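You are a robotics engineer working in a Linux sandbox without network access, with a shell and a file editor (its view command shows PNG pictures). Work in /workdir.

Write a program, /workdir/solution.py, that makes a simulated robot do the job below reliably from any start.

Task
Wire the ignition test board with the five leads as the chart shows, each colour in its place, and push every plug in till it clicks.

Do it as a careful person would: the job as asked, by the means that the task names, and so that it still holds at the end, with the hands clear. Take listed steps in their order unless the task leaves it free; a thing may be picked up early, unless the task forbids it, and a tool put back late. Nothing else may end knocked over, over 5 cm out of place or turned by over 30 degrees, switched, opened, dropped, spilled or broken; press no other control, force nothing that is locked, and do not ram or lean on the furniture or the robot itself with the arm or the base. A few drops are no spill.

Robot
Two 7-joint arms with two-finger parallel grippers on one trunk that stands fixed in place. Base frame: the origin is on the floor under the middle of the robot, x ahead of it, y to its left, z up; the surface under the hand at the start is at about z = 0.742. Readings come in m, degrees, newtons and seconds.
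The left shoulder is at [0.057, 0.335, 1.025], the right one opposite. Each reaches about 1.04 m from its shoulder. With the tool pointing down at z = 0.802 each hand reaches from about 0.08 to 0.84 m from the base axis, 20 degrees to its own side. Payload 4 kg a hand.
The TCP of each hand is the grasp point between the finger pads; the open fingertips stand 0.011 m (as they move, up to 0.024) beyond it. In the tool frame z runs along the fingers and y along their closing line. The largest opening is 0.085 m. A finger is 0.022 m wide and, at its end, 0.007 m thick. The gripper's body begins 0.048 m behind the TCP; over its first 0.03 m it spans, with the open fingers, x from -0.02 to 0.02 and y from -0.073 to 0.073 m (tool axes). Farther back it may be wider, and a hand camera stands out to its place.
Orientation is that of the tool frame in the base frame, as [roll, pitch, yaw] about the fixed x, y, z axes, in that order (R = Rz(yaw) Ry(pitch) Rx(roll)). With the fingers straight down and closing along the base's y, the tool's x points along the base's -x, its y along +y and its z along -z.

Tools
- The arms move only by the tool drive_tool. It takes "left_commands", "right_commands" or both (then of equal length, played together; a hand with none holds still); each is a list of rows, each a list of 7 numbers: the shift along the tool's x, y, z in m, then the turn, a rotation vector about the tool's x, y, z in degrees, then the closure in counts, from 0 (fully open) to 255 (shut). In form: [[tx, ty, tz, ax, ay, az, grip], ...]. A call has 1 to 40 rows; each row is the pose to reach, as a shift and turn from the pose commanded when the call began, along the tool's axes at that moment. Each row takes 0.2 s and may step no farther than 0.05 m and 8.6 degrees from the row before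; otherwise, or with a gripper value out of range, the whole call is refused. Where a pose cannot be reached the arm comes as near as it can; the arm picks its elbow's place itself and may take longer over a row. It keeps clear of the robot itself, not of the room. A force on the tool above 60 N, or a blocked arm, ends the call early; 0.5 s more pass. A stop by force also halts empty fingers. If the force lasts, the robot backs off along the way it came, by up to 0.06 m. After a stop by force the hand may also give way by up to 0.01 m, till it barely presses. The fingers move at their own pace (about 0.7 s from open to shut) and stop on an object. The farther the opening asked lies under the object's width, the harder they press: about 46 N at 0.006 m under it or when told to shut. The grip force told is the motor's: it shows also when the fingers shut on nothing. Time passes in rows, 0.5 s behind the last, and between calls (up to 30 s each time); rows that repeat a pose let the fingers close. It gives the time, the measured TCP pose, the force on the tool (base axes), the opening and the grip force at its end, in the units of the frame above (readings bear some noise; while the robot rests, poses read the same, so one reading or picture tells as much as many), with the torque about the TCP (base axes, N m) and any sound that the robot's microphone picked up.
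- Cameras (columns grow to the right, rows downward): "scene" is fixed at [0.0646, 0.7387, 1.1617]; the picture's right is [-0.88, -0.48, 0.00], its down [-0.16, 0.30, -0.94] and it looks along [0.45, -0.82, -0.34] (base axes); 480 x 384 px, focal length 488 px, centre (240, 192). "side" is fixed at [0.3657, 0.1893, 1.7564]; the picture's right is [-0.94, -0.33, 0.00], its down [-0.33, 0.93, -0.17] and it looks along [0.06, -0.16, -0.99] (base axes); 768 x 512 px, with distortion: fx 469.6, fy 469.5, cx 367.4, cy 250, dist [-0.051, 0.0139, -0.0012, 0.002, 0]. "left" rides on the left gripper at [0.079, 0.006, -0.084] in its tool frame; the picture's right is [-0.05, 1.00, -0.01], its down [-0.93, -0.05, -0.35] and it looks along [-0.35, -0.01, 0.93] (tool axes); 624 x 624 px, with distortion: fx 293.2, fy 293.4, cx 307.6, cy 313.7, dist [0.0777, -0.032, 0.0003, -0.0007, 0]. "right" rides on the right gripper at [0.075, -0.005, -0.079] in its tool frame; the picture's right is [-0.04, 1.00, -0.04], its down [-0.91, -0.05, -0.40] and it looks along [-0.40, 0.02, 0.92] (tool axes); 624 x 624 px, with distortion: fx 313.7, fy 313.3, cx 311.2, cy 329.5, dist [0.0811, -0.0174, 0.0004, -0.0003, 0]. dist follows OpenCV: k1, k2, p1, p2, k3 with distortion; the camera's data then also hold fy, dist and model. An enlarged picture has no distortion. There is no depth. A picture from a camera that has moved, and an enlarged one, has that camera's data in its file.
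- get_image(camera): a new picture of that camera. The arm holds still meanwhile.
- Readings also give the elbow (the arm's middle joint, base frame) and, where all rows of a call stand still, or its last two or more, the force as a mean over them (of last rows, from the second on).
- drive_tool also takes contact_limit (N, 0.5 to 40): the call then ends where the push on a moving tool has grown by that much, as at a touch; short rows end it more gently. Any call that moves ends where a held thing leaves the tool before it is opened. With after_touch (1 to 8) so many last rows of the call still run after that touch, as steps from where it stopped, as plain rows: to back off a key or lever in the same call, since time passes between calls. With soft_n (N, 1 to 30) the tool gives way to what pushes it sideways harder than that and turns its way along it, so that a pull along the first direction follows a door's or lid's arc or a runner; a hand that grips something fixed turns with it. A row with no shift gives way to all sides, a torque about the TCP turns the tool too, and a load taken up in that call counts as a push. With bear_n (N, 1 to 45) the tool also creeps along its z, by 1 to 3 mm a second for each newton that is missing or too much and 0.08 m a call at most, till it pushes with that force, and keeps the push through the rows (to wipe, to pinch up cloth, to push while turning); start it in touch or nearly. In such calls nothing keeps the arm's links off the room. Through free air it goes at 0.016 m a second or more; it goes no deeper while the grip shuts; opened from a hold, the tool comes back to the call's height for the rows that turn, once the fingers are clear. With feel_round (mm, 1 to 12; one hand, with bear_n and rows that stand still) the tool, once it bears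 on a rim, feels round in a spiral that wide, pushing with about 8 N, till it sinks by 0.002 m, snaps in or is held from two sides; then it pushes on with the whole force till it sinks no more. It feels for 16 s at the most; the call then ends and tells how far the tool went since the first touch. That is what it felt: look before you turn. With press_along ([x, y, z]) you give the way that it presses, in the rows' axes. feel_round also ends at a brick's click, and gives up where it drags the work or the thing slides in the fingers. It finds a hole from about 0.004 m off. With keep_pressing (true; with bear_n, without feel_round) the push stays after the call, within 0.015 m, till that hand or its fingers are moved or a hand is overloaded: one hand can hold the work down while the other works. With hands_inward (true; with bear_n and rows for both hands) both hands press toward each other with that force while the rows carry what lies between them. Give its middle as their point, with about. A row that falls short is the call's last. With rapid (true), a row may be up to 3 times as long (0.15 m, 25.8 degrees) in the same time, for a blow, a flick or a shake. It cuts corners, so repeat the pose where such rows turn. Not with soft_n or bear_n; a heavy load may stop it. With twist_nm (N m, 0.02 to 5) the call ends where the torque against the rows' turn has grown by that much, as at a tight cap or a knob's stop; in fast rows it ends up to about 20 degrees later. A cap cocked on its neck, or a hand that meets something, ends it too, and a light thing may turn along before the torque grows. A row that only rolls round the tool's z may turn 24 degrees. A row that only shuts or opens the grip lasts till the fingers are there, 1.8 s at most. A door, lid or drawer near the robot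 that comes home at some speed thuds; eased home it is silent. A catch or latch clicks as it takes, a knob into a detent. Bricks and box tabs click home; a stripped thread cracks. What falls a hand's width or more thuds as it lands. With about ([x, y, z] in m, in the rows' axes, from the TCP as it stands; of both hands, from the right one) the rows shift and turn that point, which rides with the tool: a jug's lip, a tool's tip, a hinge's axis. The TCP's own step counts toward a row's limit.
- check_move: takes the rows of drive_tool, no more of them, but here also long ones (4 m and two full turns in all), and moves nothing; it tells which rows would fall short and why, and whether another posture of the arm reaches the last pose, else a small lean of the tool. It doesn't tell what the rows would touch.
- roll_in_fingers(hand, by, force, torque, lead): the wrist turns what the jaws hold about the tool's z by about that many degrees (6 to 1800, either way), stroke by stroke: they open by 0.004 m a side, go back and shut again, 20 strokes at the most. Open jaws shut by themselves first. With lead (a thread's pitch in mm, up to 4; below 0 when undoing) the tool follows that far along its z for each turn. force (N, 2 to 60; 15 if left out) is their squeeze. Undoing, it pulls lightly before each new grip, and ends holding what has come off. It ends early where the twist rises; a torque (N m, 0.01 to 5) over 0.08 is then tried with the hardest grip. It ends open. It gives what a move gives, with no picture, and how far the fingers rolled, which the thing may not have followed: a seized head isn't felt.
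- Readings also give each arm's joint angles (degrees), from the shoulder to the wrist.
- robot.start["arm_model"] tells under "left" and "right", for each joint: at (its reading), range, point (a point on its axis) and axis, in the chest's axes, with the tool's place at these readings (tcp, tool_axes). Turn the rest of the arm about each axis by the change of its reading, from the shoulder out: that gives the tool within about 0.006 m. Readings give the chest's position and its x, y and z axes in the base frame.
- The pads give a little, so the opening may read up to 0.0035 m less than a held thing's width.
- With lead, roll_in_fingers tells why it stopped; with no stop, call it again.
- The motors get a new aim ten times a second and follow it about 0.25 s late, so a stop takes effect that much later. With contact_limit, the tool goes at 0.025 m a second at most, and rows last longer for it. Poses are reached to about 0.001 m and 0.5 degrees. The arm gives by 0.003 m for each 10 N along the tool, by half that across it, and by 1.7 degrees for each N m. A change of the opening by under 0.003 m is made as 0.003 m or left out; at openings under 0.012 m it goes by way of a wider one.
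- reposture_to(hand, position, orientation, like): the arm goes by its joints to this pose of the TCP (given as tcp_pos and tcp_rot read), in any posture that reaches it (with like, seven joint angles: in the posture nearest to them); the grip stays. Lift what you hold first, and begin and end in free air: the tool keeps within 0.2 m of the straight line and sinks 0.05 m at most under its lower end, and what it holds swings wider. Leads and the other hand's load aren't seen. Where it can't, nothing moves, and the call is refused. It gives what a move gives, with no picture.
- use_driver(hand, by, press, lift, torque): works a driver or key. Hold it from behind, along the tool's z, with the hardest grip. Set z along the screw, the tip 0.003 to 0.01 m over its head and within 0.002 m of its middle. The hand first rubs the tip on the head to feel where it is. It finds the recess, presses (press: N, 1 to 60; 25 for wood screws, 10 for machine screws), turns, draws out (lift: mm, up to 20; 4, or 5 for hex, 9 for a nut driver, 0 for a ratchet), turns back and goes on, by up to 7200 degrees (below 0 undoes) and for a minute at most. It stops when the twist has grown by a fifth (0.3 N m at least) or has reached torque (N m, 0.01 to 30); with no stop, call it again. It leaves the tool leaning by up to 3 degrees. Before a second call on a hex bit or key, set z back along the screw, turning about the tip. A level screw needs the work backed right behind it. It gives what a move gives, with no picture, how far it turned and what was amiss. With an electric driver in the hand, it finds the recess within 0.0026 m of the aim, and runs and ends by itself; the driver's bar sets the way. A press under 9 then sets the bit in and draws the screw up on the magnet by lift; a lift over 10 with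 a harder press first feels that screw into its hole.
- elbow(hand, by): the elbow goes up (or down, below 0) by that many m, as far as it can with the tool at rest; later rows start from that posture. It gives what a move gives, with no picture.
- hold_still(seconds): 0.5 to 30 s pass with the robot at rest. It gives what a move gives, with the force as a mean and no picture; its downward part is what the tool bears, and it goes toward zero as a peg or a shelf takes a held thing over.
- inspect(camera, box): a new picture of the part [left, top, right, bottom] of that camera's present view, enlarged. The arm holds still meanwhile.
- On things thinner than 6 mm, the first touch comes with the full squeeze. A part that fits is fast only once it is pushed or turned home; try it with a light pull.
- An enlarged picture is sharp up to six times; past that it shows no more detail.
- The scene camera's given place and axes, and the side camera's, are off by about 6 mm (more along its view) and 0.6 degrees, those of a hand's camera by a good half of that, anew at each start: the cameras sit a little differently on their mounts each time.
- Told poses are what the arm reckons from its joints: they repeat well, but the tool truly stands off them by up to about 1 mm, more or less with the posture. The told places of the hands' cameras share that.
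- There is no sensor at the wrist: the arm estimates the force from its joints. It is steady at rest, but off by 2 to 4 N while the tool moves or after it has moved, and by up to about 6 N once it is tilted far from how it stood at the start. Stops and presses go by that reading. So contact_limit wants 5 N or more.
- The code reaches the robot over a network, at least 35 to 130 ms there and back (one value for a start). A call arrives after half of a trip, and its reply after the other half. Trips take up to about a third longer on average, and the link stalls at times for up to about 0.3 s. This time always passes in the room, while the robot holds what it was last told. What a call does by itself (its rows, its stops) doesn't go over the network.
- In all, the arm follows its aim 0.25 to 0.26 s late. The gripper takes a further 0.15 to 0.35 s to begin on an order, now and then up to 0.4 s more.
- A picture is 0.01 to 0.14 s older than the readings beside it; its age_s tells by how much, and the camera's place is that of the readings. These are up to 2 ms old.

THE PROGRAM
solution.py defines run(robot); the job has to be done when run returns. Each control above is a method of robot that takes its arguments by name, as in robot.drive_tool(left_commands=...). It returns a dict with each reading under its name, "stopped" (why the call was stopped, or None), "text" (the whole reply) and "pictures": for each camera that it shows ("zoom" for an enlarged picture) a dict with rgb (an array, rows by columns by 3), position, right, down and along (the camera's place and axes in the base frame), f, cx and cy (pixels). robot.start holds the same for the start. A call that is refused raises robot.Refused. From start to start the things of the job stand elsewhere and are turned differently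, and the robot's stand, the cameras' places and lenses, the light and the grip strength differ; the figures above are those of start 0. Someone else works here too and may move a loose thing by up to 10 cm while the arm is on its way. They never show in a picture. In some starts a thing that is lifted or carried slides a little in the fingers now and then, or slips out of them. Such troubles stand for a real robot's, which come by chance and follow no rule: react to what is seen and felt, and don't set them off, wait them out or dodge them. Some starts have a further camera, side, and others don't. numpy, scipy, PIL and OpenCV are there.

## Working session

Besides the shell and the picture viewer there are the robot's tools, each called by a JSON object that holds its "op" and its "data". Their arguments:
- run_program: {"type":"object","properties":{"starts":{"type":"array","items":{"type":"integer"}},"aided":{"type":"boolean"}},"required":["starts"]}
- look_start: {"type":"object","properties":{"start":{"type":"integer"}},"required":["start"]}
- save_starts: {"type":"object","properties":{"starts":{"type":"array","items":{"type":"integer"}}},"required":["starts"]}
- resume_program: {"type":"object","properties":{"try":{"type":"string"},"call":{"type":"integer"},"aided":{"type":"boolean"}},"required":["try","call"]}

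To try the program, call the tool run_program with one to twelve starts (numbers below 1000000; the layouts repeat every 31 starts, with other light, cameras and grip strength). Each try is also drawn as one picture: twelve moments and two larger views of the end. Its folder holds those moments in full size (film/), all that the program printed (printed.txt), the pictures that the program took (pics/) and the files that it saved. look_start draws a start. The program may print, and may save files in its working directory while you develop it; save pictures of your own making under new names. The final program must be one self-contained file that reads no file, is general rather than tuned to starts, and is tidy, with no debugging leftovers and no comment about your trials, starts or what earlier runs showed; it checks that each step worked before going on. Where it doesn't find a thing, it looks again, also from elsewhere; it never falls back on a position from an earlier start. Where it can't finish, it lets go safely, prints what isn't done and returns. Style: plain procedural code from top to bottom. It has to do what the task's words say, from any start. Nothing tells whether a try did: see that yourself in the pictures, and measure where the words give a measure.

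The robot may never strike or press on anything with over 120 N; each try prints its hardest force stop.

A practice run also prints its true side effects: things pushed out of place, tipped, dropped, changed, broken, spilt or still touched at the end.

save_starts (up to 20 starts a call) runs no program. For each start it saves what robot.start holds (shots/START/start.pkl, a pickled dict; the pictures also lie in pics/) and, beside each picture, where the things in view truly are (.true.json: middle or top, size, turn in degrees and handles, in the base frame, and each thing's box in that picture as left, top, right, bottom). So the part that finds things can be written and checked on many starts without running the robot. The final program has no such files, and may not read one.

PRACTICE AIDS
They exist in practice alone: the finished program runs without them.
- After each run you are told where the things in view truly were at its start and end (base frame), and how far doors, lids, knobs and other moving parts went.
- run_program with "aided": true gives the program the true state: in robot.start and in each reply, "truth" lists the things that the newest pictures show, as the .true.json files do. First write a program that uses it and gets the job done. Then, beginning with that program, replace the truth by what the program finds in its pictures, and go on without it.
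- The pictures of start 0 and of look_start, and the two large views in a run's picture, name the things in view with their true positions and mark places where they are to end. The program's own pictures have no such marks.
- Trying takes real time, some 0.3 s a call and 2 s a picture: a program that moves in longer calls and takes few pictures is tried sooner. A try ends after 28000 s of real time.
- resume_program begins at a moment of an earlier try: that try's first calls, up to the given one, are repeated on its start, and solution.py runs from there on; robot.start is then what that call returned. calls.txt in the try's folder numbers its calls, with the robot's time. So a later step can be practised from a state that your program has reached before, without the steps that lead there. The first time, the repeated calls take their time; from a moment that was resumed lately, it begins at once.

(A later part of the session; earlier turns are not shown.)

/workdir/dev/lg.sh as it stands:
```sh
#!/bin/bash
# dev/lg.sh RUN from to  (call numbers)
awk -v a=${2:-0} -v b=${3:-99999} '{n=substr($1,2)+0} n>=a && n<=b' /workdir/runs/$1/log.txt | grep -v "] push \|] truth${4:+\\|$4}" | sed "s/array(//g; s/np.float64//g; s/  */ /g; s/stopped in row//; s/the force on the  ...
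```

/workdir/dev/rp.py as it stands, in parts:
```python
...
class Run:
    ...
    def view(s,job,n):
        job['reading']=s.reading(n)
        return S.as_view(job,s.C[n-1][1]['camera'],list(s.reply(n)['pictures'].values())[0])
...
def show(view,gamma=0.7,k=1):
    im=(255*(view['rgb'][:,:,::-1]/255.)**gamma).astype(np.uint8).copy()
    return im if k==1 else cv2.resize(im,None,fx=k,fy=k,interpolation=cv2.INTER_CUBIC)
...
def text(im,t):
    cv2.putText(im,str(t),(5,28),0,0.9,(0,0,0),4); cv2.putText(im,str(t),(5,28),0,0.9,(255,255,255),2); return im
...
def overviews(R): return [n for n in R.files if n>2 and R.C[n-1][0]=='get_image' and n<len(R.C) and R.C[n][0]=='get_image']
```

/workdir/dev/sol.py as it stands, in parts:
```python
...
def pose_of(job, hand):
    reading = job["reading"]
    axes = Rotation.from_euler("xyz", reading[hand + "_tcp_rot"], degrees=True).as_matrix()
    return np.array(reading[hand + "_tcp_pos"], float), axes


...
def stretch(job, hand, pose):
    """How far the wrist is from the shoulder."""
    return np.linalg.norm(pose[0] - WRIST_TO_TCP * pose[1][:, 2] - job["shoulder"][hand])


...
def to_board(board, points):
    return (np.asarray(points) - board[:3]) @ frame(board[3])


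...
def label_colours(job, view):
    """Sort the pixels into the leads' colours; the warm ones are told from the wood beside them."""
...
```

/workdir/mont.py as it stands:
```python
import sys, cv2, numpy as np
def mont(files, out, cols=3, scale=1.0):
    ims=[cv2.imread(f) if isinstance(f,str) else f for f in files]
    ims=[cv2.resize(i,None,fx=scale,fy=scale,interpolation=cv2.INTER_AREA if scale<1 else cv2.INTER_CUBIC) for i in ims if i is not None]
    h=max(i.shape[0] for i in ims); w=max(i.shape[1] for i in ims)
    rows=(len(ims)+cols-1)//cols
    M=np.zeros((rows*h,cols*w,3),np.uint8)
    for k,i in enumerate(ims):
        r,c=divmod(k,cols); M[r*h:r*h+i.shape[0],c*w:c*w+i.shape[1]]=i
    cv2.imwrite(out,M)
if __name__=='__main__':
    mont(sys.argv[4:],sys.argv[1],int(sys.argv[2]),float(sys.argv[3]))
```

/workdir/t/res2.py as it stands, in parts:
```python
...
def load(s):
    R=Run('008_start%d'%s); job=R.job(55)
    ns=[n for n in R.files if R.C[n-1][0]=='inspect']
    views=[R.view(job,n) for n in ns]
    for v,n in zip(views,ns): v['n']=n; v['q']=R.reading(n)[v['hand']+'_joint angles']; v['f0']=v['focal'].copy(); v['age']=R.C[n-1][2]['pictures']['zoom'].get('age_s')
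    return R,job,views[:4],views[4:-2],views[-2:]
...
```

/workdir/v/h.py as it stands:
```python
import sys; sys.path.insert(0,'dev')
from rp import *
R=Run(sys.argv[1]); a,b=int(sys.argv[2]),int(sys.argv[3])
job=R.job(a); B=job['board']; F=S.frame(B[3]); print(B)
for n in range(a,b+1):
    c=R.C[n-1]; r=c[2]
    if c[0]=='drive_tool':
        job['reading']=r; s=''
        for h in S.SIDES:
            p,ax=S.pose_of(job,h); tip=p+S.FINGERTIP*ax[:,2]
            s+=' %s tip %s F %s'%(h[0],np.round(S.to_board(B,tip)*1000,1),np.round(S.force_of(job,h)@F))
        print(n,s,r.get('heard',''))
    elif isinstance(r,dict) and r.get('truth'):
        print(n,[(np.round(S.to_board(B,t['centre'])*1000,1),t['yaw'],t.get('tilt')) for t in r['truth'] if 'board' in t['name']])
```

```bash
cd /workdir && python3 - <<'EOF'
import pickle
st,C=pickle.load(open('runs/033_start32/calls.pkl','rb'))
print(C[338][2]['stopped'], C[337][2]['time'],C[338][2]['time'],len(C[338][1]['left_commands']))
EOF
dev/lg.sh 033_start36 330 400 | cut -c1-150;  python3 v/h.py 033_start36 347 382 | cut -c1-110 | awk 'NR<8||NR%2==0'; python3 - <<'EOF'
import sys; sys.path.insert(0,'dev')
from rp import *
R=Run('033_start36'); ims=[]
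ks=[k for k in R.files if 340<k<500]; print(ks)
for n in [k for k in ks if R.C[k-1][1]['camera']=='left'][1:7]:
    job=R.job(n); v=R.view(job,n); ims.append(cv2.resize(text(show(v)[::-1,::-1].copy(),n),(400,400)))
R=Run('033_start38')
for n in (254,256):
    job=R.job(n); v=R.view(job,n); ims.append(cv2.resize(text(show(v)[::-1,::-1].copy(),n),(400,400)))
cv2.imwrite('v/a.png',np.vstack([np.hstack(ims[:4]),np.hstack(ims[4:8])]))
EOF
```

```text
stopped in row 7 (left hand): the force on the tool passed its limit at 110 N (the readings are from after the stop); the commanded pose is now the measured one 626.5 628.4 9
[330] layout -0.112 0.074 -0.266
[333] held [-0.959 0.011 21.2] lean 6.7 was [-0.640 0. 20.2] 8.8 support 0.944
[339] socket [0, 0, 0] [ 0.110 -0.035 0.226 -0.005 0. ] 0.137
[342] stop  13 (right hand): limit
[342] touched True [-0.219 0.131 -0.239]
[343] helped True True True
[343] slid 0.000 0.878 4.3
[346] stop  8 (left hand): limit
[346] entered -0.020 [ 1.8 0.1 -1.6]
[347] holding [14.8 0.862 20.2 ]
[349] felt 0.001
[356] stop  6 (left hand): it sank and bears again, or is held from two sides; the commanded pose is now th
[357] felt 0.005
[384] seat 3 [11.8 1.8 0.054] [14.5 0.274 -6.5 ] 0.967
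[385] seat 1 [ 1.0 1.2 -0.092] [ 13.8 0.417 -12.9] 0.844
[386] seat 0 [-11.9 0.548 0.070] [12.6 1.3 6.7] 0.915
[397] down [0.195 0.179 0.547] [4.1 0.5 0.1]
[0.7437 0.1115 0.748  8.7321 1.0528]
347  l tip [-51.1 263.   24.2] F [ 3.  2. -2.] r tip [ 23.1 177.4  77.3] F [15.  1. 20.] 
348  l tip [-29.1 266.7  28.3] F [-7.  5. -5.] r tip [ 20.9 176.6  77.7] F [19.  1. 28.] 
349  l tip [-29.  266.4  27.6] F [ 1.  1. -2.] r tip [ 20.9 176.6  77.7] F [19.  1. 29.] 
350  l tip [-29.1 266.3  28.7] F [-5.  2. -0.] r tip [ 20.9 176.6  77.7] F [20.  1. 28.] 
351  l tip [-29.  266.2  28.6] F [-10.   2.   1.] r tip [ 20.9 176.6  77.7] F [20.  1. 28.] 
352  l tip [-29.  266.3  28.7] F [-14.   3.   2.] r tip [ 20.9 176.6  77.7] F [20.  1. 28.] 
353  l tip [-29.  266.4  28.6] F [-20.   4.   3.] r tip [ 20.9 176.5  77.7] F [21.  2. 28.] 
355  l tip [-28.9 266.2  28.2] F [-1.  2. -2.] r tip [ 20.9 176.6  77.7] F [20.  1. 28.] 
357  l tip [-25.1 274.9  24.2] F [ 1.  1. -0.] r tip [ 20.9 176.6  77.7] F [20.  1. 28.] 
359  l tip [-24.9 274.8  24.2] F [-9.  2.  4.] r tip [ 20.8 176.6  77.7] F [20.  2. 28.] 
361  l tip [-22.7 274.6  24.1] F [-15.   4.   6.] r tip [ 20.8 176.6  77.7] F [21.  1. 28.] 
363  l tip [-22.2 274.8  24.2] F [-24.   4.   8.] r tip [ 20.9 176.6  77.7] F [21.  1. 28.] 
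365  l tip [-21.2 274.8  24. ] F [-30.   2.  10.] r tip [ 20.8 176.6  77.7] F [21.  2. 28.] 
367  l tip [-20.  274.8  23.9] F [-31.   2.  10.] r tip [ 20.3 176.2  77.5] F [19.  0. 28.] 
369  l tip [-18.1 275.4  24. ] F [-32.  -2.   9.] r tip [ 18.8 175.6  77.4] F [18. -0. 28.] 
371  l tip [-17.1 275.7  23.6] F [-34.  -3.   9.] r tip [ 18.5 175.6  77.4] F [17. -1. 28.] 
373  l tip [-17.1 275.9  23.6] F [-37.  -6.  10.] r tip [ 18.2 175.5  77.4] F [15. -2. 29.] 
375  l tip [-16.9 275.7  23.2] F [-5.  2.  1.] r tip [ 17.6 179.1  91.8] F [ 1. -2. -0.] 
377 [(array([81.6, 35.5, 84. ]), -76.0, 0)]
379 []
381  l tip [-24.7 277.5  84.8] F [ 2.  3. -2.] r tip [-381.4 -478.   251.1] F [-0.  2.  0.] 
[343, 379, 384, 385, 386, 417, 418, 419, 462, 463, 464]
```

View /workdir/v/a.png

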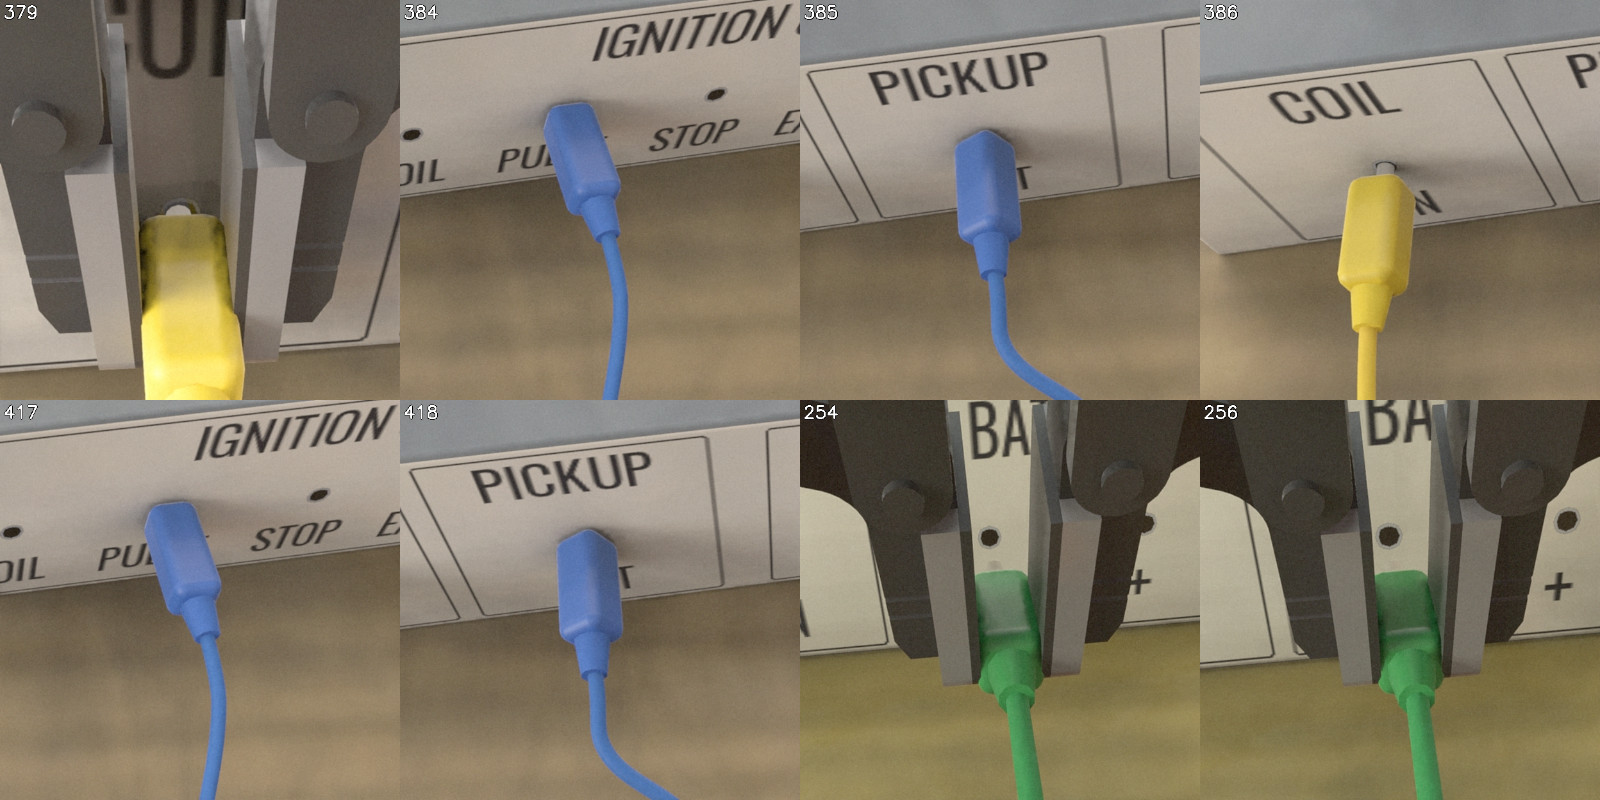

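```bash
cd /workdir && cat > v/j.py <<'EOF'
import sys; sys.path.insert(0,'dev')
from rp import *
R=Run(sys.argv[1]); h=sys.argv[2]
for i in range(int(sys.argv[3]),int(sys.argv[4])+1):
    c=R.C[i-1]; r=c[2]
    if isinstance(r,dict) and h+'_joint angles' in r and (h+'_commands' in c[1] or c[0]!='drive_tool'):
        job=R.job(i); B=job['board']; p=S.pose_of(job,h); a=R.job(i+1)['aim'][h]
        print(i,len(c[1].get(h+'_commands',[])),[round(x) for x in r[h+'_joint angles']],np.round(S.to_board(B,p[0])*1000),'aim',np.round(S.to_board(B,a[0])*1000),r[h+'_tcp_rot'],'%.3f'%S.stretch(job,h,p),np.round(r[h+'_contact_force']),r['time'],(r['stopped'] or '')[11:50])
EOF
python3 v/j.py 033_start36 left 336 350; python3 v/j.py 033_start36 right 340 350; python3 v/h.py 033_start36 400 412 | cut -c1-110 | awk 'NR%2==0';  python3 v/h.py 033_start36 436 456 | cut -c1-110 | awk 'NR%3==0'; python3 v/h.py 033_start36 478 500 | cut -c1-110 | awk 'NR%3==0'; python3 v/h.py 033_start36 520 545 | cut -c1-110 | awk 'NR%3==0'; grep "seat 0" runs/033_start36/log.txt
```

```text
336 7 [-33, 60, -58, 83, -122, -61, -45] [-68. 276.  62.] aim [-68. 275.  63.] [180.0, 6.8, -171.2] 0.552 [ 2.  3. -1.] 627.6 
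338 2 [-31, 63, -57, 78, -122, -62, -42] [-45. 275.  53.] aim [-45. 275.  53.] [180.0, 6.8, -171.2] 0.573 [ 2.  0. -0.] 628.8 
344 1 [-30, 63, -57, 76, -122, -63, -42] [-36. 273.  53.] aim [-36. 274.  53.] [180.0, 6.7, -171.2] 0.582 [0. 2. 0.] 639.5 
345 1 [-30, 63, -57, 76, -122, -63, -41] [-36. 274.  52.] aim [-36. 274.  53.] [180.0, 6.8, -171.2] 0.582 [ 0.  2. -0.] 640.3 
346 8 [-30, 64, -58, 75, -125, -65, -41] [-52. 264.  48.] aim [-52. 264.  48.] [-177.8, 3.2, -170.2] 0.584 [ 2.  2. -2.] 642.4 row 8 (left hand): the force on the too
348 6 [-26, 65, -55, 68, -126, -70, -38] [-30. 266.  52.] aim [-26. 264.  55.] [178.6, 2.3, -170.5] 0.613 [-8.  4. -5.] 662.5 
349 1 [-29, 65, -57, 71, -126, -66, -38] [-31. 267.  52.] aim [-30. 267.  52.] [-177.8, 4.1, -170.1] 0.601 [ 1.  1. -2.] 663.3 
350 2 [-29, 65, -56, 70, -126, -67, -38] [-31. 267.  53.] aim [-28. 267.  52.] [-178.0, 3.7, -170.2] 0.603 [-5.  1. -0.] 664.2 
341 24 [24, 80, -68, 38, -109, -39, -8] [ 16. 167. 122.] aim [ 16. 167. 124.] [-179.9, 46.1, -126.1] 0.696 [ 1. -2.  0.] 635.3 
342 13 [24, 82, -67, 38, -108, -37, -8] [ 16. 167.  94.] aim [ 16. 167.  94.] [-179.9, 46.0, -126.1] 0.694 [ 1. -4.  2.] 638.5 row 13 (right hand): the force on the t
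347 6 [22, 80, -62, 46, -102, -30, -19] [ 10. 165.  93.] aim [ 16. 167.  94.] [-178.9, 48.9, -126.2] 0.676 [14.  3. 20.] 644.2 
400  l tip [-30.1 275.4  24.7] F [ 2.  3. -0.] r tip [ 28.6 179.3 108. ] F [-0. -3.  1.] 
402  l tip [-30.1 275.3  24.7] F [ 4. -1. -1.] r tip [ 25.1 177.2  77.5] F [16. -0. 21.] 
404  l tip [-30.2 275.4  24.8] F [-8. -1.  2.] r tip [ 22.3 176.1  77.8] F [22.  0. 29.] 
406  l tip [-30.2 275.4  24.9] F [-18.   0.   4.] r tip [ 22.3 176.1  77.8] F [22.  1. 29.] 
408  l tip [-29.8 275.4  24.7] F [-3.  2.  0.] r tip [ 22.3 176.1  77.8] F [21.  0. 29.] 
410  l tip [-29.8 275.4  24.6] F [ 5.  2. -1.] r tip [ 20.7 178.6  92.4] F [ 1. -4. -0.] 
412  l tip [-29.8 275.4  24.5] F [ 4.  2. -1.] r tip [-379.6 -480.3  250.5] F [ 0. -1.  0.] 
437  l tip [-52.6 274.2  25.2] F [-3. -0.  1.] r tip [ 23.1 176.3  77.8] F [23.  1. 28.] 
440  l tip [-52.9 273.5  24.3] F [-19.   1.   5.] r tip [ 23.2 176.3  77.9] F [24.  1. 28.] 
443  l tip [-51.9 273.   23.1] F [-30.   2.   7.] r tip [ 23.  176.2  77.9] F [24.  1. 28.] 
446  l tip [-50.8 273.1  23.1] F [-35.  -0.   8.] r tip [ 22.6 176.1  77.8] F [23.  1. 28.] 
449  l tip [-50.  273.5  22.9] F [-37.  -3.   7.] r tip [ 22.2 176.2  77.7] F [23.  1. 28.] 
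452  l tip [-49.9 273.9  23.1] F [-36.  -5.   8.] r tip [ 22.1 176.1  77.7] F [23.  1. 28.] 
455  l tip [-49.7 274.1  22.5] F [ 6. -1. -1.] r tip [ 20.3 178.9  92.7] F [ 1. -3. -1.] 
479  l tip [-28.6 275.1  24.9] F [ 3.  1. -1.] r tip [ 30.3 178.9  77.2] F [-1. -4.  1.] 
482  l tip [-28.6 275.2  24.9] F [-8.  1.  2.] r tip [ 23.6 176.5  77.8] F [21.  0. 28.] 
485  l tip [-28.4 275.1  24.9] F [-25.   3.   6.] r tip [ 23.6 176.5  77.8] F [22.  1. 28.] 
488  l tip [-27.4 275.   24.7] F [-32.   0.   7.] r tip [ 23.5 176.5  77.8] F [22.  1. 28.] 
491  l tip [-26.8 275.4  24.5] F [-34.  -2.   8.] r tip [ 23.5 176.5  77.8] F [22.  0. 28.] 
494  l tip [-26.2 275.3  24.3] F [-37.  -7.   8.] r tip [ 23.5 176.5  77.8] F [22.  1. 28.] 
497  l tip [-25.2 275.4  23.8] F [-2.  0. -2.] r tip [ 23.5 176.5  77.8] F [20. -1. 29.] 
500 [(array([81.6, 35.5, 84.3]), -76.0, 0)]
521  l tip [-49.9 274.1  24.7] F [ 3. -1.  0.] r tip [-380.9 -480.3  249.4] F [-1. -0. -0.] 
524  l tip [-49.9 274.2  24.8] F [3. 0. 0.] r tip [ 27.7 177.8  77.3] F [-0. -3.  2.] 
527  l tip [-50.  274.   24.8] F [-8.  2.  3.] r tip [ 23.4 176.   77.8] F [23.  2. 28.] 
530  l tip [-49.7 273.6  23.9] F [-21.   3.   7.] r tip [ 23.3 175.9  77.8] F [24.  2. 28.] 
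533  l tip [-48.8 273.3  23.6] F [-33.   1.   9.] r tip [ 21.8 175.7  77.7] F [21.  0. 28.] 
536  l tip [-47.9 273.9  23. ] F [-35.  -1.   9.] r tip [ 21.8 175.7  77.7] F [21.  0. 28.] 
539  l tip [-47.4 274.2  22.9] F [-38.  -6.   9.] r tip [ 21.8 175.7  77.7] F [22.  1. 28.] 
542  l tip [-47.2 274.   22. ] F [-3. -1. -1.] r tip [ 21.7 175.6  77.7] F [20. -1. 29.] 
545 [(array([81.6, 35.5, 84.3]), -76.0, 0)]
[386] seat 0 [-11.9871   0.5489   0.0701] [12.6722  1.3651  6.7989] 0.9158
[419] seat 0 [-11.8025   0.9215   0.0906] [11.7785  1.6456  7.6626] 0.9474
[464] seat 0 [-10.5399   1.4225   0.0406] [11.141   0.8776  6.4635] 0.9368
[508] seat 0 [-9.2264  1.3691  0.1115] [11.6301  1.5722  8.3379] 0.9474
[607] seat 0 [-2.6567  0.0122 -0.0534] [13.7196  0.6403  4.9194] 0.8526
[1249] seat 0 [-3.8949 -0.3188 -0.0289] [13.9556  0.7484  5.3335] 0.8737
```

```bash
cd /workdir; cat v/snap.py; python3 v/snap.py runs/033* 2>&1 | cut -c1-200; python3 v/h.py 033_start36 373 381 | cut -c1-110; python3 - <<'EOF'
import pickle
st,C=pickle.load(open('runs/033_start36/calls.pkl','rb'))
print(C[345][2]['stopped'])
for i in (343,377,379,384):
    print(i,[(t['name'],t['centre'],t['yaw']) for t in C[i-1][2].get('truth',[]) if 'board' in t['name'] or t['name']=='yellow plug'])
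for i in range(438,454,2): print(i,C[i-1][2]['left_contact_force'],C[i-1][2]['left_tcp_rot'],C[i-1][2]['left_joint angles'])
EOF
```

```text
import sys,re,glob
for d in sorted(glob.glob('runs/02[4-8]_start*')):
    try: L=open(d+'/log.txt').read().split('\n')
    except: continue
    out=[];last=None;head=''
    for l in L:
        m=re.match(r'\[(\d+)\] push (\S+) \[\s*(\S+)\s+(\S+)\s+([-\d.]+)',l)
        if m: last=m
        elif 'heard' in l and last and 'snap' in l: out.append('%s %.0f(%.0f,%.0f)'%(head,-float(last[3]),float(last[4]),float(last[5]))); last=None
        if 'TAKE' in l: head=l.split()[-2]+l.split()[-1][0]
    if out: print(d[5:],' '.join(out))
026_start1 3l 18(3,-0) 1l 15(1,0) 8r 9(-0,0) 10r 6(2,-3) 5l 14(3,3) 0l 12(2,2) 2l 25(3,1) 9r 8(-1,0) 7r 3(1,-0) 6r 16(-3,4)
026_start2 7r 29(-3,4) 0l 19(3,4) 2l 10(1,4) 8r 8(-1,3) 10r 24(-3,6) 3r 9(-1,1) 1l 21(1,6) 5r 9(-4,2)
026_start3 0l 23(6,6) 2l 17(4,4) 7r 14(-0,3) 6r 19(-3,7) 8r 12(-0,4) 10r 15(-1,4) 5r 12(-4,4) 9r 22(0,5) 3r 21(-2,3) 1l 18(6,4)
026_start4 7r 20(-5,7) 6r 27(-6,8) 2l 19(3,5) 0l 26(2,7) 8r 22(-3,4) 10r 24(-3,7) 3l 24(5,6) 5l 27(7,6) 9r 17(-1,4) 1l 17(2,4)
026_start7 8r 18(-1,4) 10r 23(1,6) 7r 20(-1,4) 6r 25(-1,5) 5l 28(12,7) 9r 30(5,7) 0l 26(5,3) 2l 23(8,6) 1l 22(3,7) 3l 32(12,8)
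026_start8 8r 22(-2,7) 10r 21(-0,6) 2l 22(3,5) 0l 20(2,3) 3l 27(4,6) 1l 22(4,5) 5l 23(8,8) 9r 22(-1,7) 7r 17(-3,4) 6r 24(-5,6)
028_start2 7r 30(1,8) 6r 22(-3,8) 2l 20(5,7) 0l 8(-1,2) 3r 8(-1,-0) 1l 23(4,4) 10r 13(-2,7) 8r 9(1,2) 5r 9(0,1) 9r 22(-2,5)
028_start4 7r 20(-3,6) 6r 27(-7,7) 2l 17(3,3) 0l 28(5,8) 8r 17(-3,5) 10r 22(-1,6) 5l 25(8,4) 3l 17(4,2) 1l 28(3,9)
028_start9 7r 19(-3,0) 5r 27(-3,3) 9r 18(-2,1) 3r 10(-2,-1) 0l 20(5,5) 2l 30(9,7) 10r 19(-1,6) 8r 22(-1,7)
[0.7437 0.1115 0.748  8.7321 1.0528]
373  l tip [-17.1 275.9  23.6] F [-37.  -6.  10.] r tip [ 18.2 175.5  77.4] F [15. -2. 29.] 
374  l tip [-16.9 275.7  23.3] F [-3.  2.  0.] r tip [ 18.2 175.5  77.4] F [14. -3. 30.] 
375  l tip [-16.9 275.7  23.2] F [-5.  2.  1.] r tip [ 17.6 179.1  91.8] F [ 1. -2. -0.] 
376  l tip [-16.9 275.7  23.2] F [ 4.  2. -3.] r tip [ 17.9 179.1  91.5] F [ 1. -2. -0.] 
377 [(array([81.6, 35.5, 84. ]), -76.0, 0)]
378  l tip [-16.9 275.6  23.2] F [ 1.  4. -5.] r tip [-381.9 -478.1  251.1] F [-0.  2.  0.] 
379 []
380  l tip [-17.  272.3  24.5] F [ 1.  1. -2.] r tip [-381.4 -478.   251.1] F [-0.  2.  0.] 
381  l tip [-24.7 277.5  84.8] F [ 2.  3. -2.] r tip [-381.4 -478.   251.1] F [-0.  2.  0.] 
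stopped in row 8 (left hand): the force on the tool changed by as much as was asked; the commanded pose now lies on the row's line, as far along as the tool got
343 [('yellow plug', [0.663, 0.377, 0.779], -81.0), ('yellow plug', [0.592, 0.154, 0.756], -123.0), ('ignition test board', [0.802, 0.147, 0.832], -81.0)]
377 [('yellow plug', [0.679, 0.38, 0.779], -79.0), ('yellow plug', [0.589, 0.146, 0.756], -131.0), ('ignition test board', [0.819, 0.159, 0.832], -76.0)]
379 [('yellow plug', [0.679, 0.38, 0.779], -79.0), ('yellow plug', [0.589, 0.146, 0.756], -131.0)]
384 [('yellow plug', [0.679, 0.38, 0.779], -77.0), ('yellow plug', [0.589, 0.146, 0.756], -131.0), ('ignition test board', [0.819, 0.159, 0.832], -76.0)]
438 [-8.2, -0.4, 3.5] [179.7, 4.8, -170.6] [-29.0, 60.9, -52.3, 78.2, -126.5, -61.4, -40.8]
440 [-18.9, -1.5, 5.1] [179.8, 4.6, -170.6] [-28.9, 61.2, -52.3, 77.7, -126.7, -61.7, -40.6]
442 [-26.5, -2.1, 4.9] [179.8, 4.1, -170.8] [-28.6, 61.5, -52.1, 76.9, -127.3, -62.2, -39.7]
444 [-32.9, -2.7, 6.0] [179.5, 4.1, -170.9] [-28.1, 61.5, -51.7, 76.6, -127.4, -62.4, -39.6]
446 [-34.8, -5.8, 7.5] [179.3, 4.0, -171.0] [-27.9, 61.6, -51.5, 76.2, -127.5, -62.6, -39.3]
448 [-35.2, -8.6, 6.5] [179.0, 3.5, -170.8] [-27.5, 61.8, -51.3, 75.4, -127.8, -63.5, -39.1]
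450 [-36.5, -11.0, 8.5] [178.9, 3.3, -170.9] [-27.6, 62.2, -52.0, 74.9, -127.2, -64.3, -39.2]
452 [-35.1, -10.7, 8.5] [179.0, 2.8, -170.4] [-27.3, 62.3, -51.7, 74.2, -127.9, -64.9, -39.0]
```

```bash
cd /workdir && sed -i "s#sorted(glob.glob('runs/02\[4-8\]_start\*'))#sys.argv[1:]#; s#out.append('%s %.0f(%.0f,%.0f)'%(head,-float(last\[3\]),float(last\[4\]),float(last\[5\])))#out.append('%s:%.0f'%(head,-float(last[3])))#" v/snap.py && python3 v/snap.py runs/033*; grep -h "\] width" runs/03[23]*/log.txt | awk '{print $3}' | sort | uniq -c | awk '{printf "%s:%s ",$2,$1}'; echo; grep -h "\] width" runs/033_start36/log.txt | awk '{printf "%s ",$3}'; echo; dev/lg.sh 033_start36 742 790 | cut -c1-140; dev/lg.sh 033_start36 826 841 | cut -c1-150; dev/lg.sh 033_start38 625 650 | cut -c1-150;  dev/lg.sh 033_start38 700 800 | cut -c1-150; python3 - <<'EOF'
import sys; sys.path.insert(0,'dev')
from rp import *
ims=[]
for d,n in (('033_start38',710),('033_start33',610)):
    R=Run(d); k=max(o for o in overviews(R) if o<n); print(k)
    job=R.job(k)
    for m in (k,k+1):
        v=S.label_colours(job,R.view(job,m)); im=show(v); lab=np.zeros_like(im)
        for q,c in {0:(0,0,255),1:(0,140,255),2:(0,255,255),3:(0,200,0),4:(255,60,0),-1:(120,140,150),-2:(30,30,30)}.items(): lab[v['labels']==q]=c
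        ims.append(np.vstack([im[150:420],lab[150:420]]))
cv2.imwrite('v/a.png',np.vstack([np.hstack(ims[:2]),np.hstack(ims[2:])]))
EOF
```

```text
033_start12 2l:11 0l:21 3l:24 1l:7 7r:8 6r:16 8r:9 10r:7 5l:12 9r:24
033_start14 5l:16 9r:32 2l:28 0l:14 3l:26 1l:20 7r:15 6r:30 10r:17 8r:18
033_start32 0l:12 2l:27 3l:29 1l:18 8r:15 5l:10 9r:23 7r:29 6l:10 10r:20 8r:17
033_start33 2l:20 0l:22 3r:14 1l:20 7r:22 6r:21 5r:16 9r:18
033_start34 8r:20 10r:22 5r:29 9r:25 0l:29 2l:20 3r:31 1l:29 7r:27 6r:33
033_start36 3l:17 1l:27 7r:21 2l:21 5l:32 9r:18 10r:14 8r:17 7r:20 6l:24
033_start37 0l:30 2l:26 3r:28 1l:21 7r:18 6r:21 8r:21 10r:30 5r:18 9r:28
033_start38 2l:19 0l:15 5l:7 9r:21 8r:20 10r:8 7r:21 6r:16 3l:15
033_start39 2l:14 0l:7 8r:6 10r:8 5l:15 9r:8 3l:17 1l:6 7r:7 6r:20
033_start40 7r:4 6r:12 5r:18 9r:5 3r:6 1l:19 0l:12 2r:5 10r:5 8r:6
033_start44 0l:22 2l:11 3l:11 1l:30 5l:7 9r:16 8r:11 10r:10 7r:18 6r:25
0.0112:70 0.0113:10 0.0115:10 0.0116:21 0.0118:7 0.0119:6 0.0120:10 0.0122:17 0.0123:2 0.0124:13 0.0125:8 0.0127:13 0.0128:17 0.0136:1 0.0163:3 0.0164:1 0.0168:1 0.0173:3 0.0176:1 None:2 
0.0128 0.0125 0.0173 0.0125 0.0125 0.0125 0.0125 0.0125 0.0125 0.0163 0.0163 0.0173 0.0128 0.0128 0.0136 0.0125 0.0163 0.0168 0.0176 
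[743] close [([ 0.617, -0.001, 0.753, -106.8, 1.3, 0.309]), 1.3, 0.81)]
[743] grip 9 None
[743] grip None {cost: -0.062, blocked: 0.0, shift: 0.0, opening: 0.024, depth: 0.003, tilt: 10.3, yaw: -106.8}
[746] again [ 0.18 -0.079 0.075] -0.249 0.958
[750] down [-0.660 -0.217 -0.195] [-1.9 0.7 0.3]
[751] width 0.012
[752] lay [-0.212 -0.056 0. ] 14.3
[759] heard thud
[763] scene r1.7 r1.7 o1.5 g1.7 o1.7 r1.3 y1.2 y1.2 o1.0 y1.2 y1.0 r1.1 r0.85 r1.1 o0.66 y1.0 r0.85
[763] TAKE green [-0.174 -0.062 0.006] -30.6 9 right
[772] close [([ 0.610, 0.016 , 0.755, -26.8 , -0.224, 20.0]), 1.3, 0.81)]
[772] grip 9 {cost: 0.523, blocked: 0.0, shift: 0.0, opening: 0.027, depth: 0.003, tilt: 15.7, yaw: -26.8}
[775] again [-0.273 -0.397 0.110] -0.343 0.877
[780] down [-0.108 -0.250 0.432] [-1. -0.8 1.4]
[781] width 0.016
[783] setback missed
[789] scene r1.7 r1.7 o1.7 g1.7 o1.7 r0.87
[789] TAKE green [-0.174 -0.064 0.006] -30.6 9 right
[830] down [-0.122 -0.415 -0.3 ] [ 2.2 -0.9 0.1]
[831] cord width 0.007
[831] lay [-0.226 -0.074 0. ] 14.3
[838] heard thud
[630] cord grip {cost: (4.8), blocked: (0.125), tip: [ 0.362 , -0.138, 0.732]), opening: 0.017, ahead: (0.117), turn: 0, hand: right}
[635] down [ 0.115 -0.089 -0.2 ] [-0.6 -0.9 4.3]
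[636] cord width 0.002
[637] layout -0.158 0.096 -0.259
[638] stop  8 (right hand): the held thing left the tool; the commanded pose is now the measured one
[638] heard thud
[638] lay [-0.112 0.034 0. ] 4.7
[649] scene b1.4 b1.6
[649] TAKE blue [-0.048 0.076 0.010] 19.7 3 left
[708] scene 
[717] cord grip {cost: (4.4), blocked: (0.035), tip: [0.467, 0.205, 0.732]), opening: 0.017, ahead: (0.096), turn: 0, hand: left}
[722] down [0.167 0.225 0. ] [-0.3 0.9 -4.3]
[723] cord width 0.000
[731] scene 
[747] cord grip {cost: (3.1), blocked: (0.0), tip: [0.450, 0.196, 0.732]), opening: 0.017, ahead: (0.047), turn: 0, hand: left}
[751] down [-0.020 -0.691 -0.3 ] [ 0.3 1.1 -1.8]
[752] cord width 0.000
[760] scene y1.2
[760] cord grip None
[766] scene b1.6 y0.67 y1.1
[766] TAKE blue [-0.084 0.236 0.005] 49.7 1 left
[775] close [([ 0.499, 0.245, 0.737, 50.0, 1.3, -1.7]), 1.1, 0.8)]
[775] grip 1 {cost: 24.1, blocked: 31.1, shift: -0.002, opening: 0.019, depth: 0.002, tilt: 10.3, yaw: 50.0}
[775] grip None {cost: 24.1, blocked: 31.1, shift: -0.002, opening: 0.019, depth: 0.002, tilt: 10.3, yaw: 50.0}
[775] setback blocked
[782] cord grip {cost: (4.1), blocked: (0.0), tip: [0.437, 0.180, 0.732]), opening: 0.017, ahead: (0.089), turn: 0, hand: left}
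[786] down [-0.307 -0.416 -0.6 ] [ 2.2 -1. -1.8]
[787] cord width 0.000
[795] scene 
707
608
```

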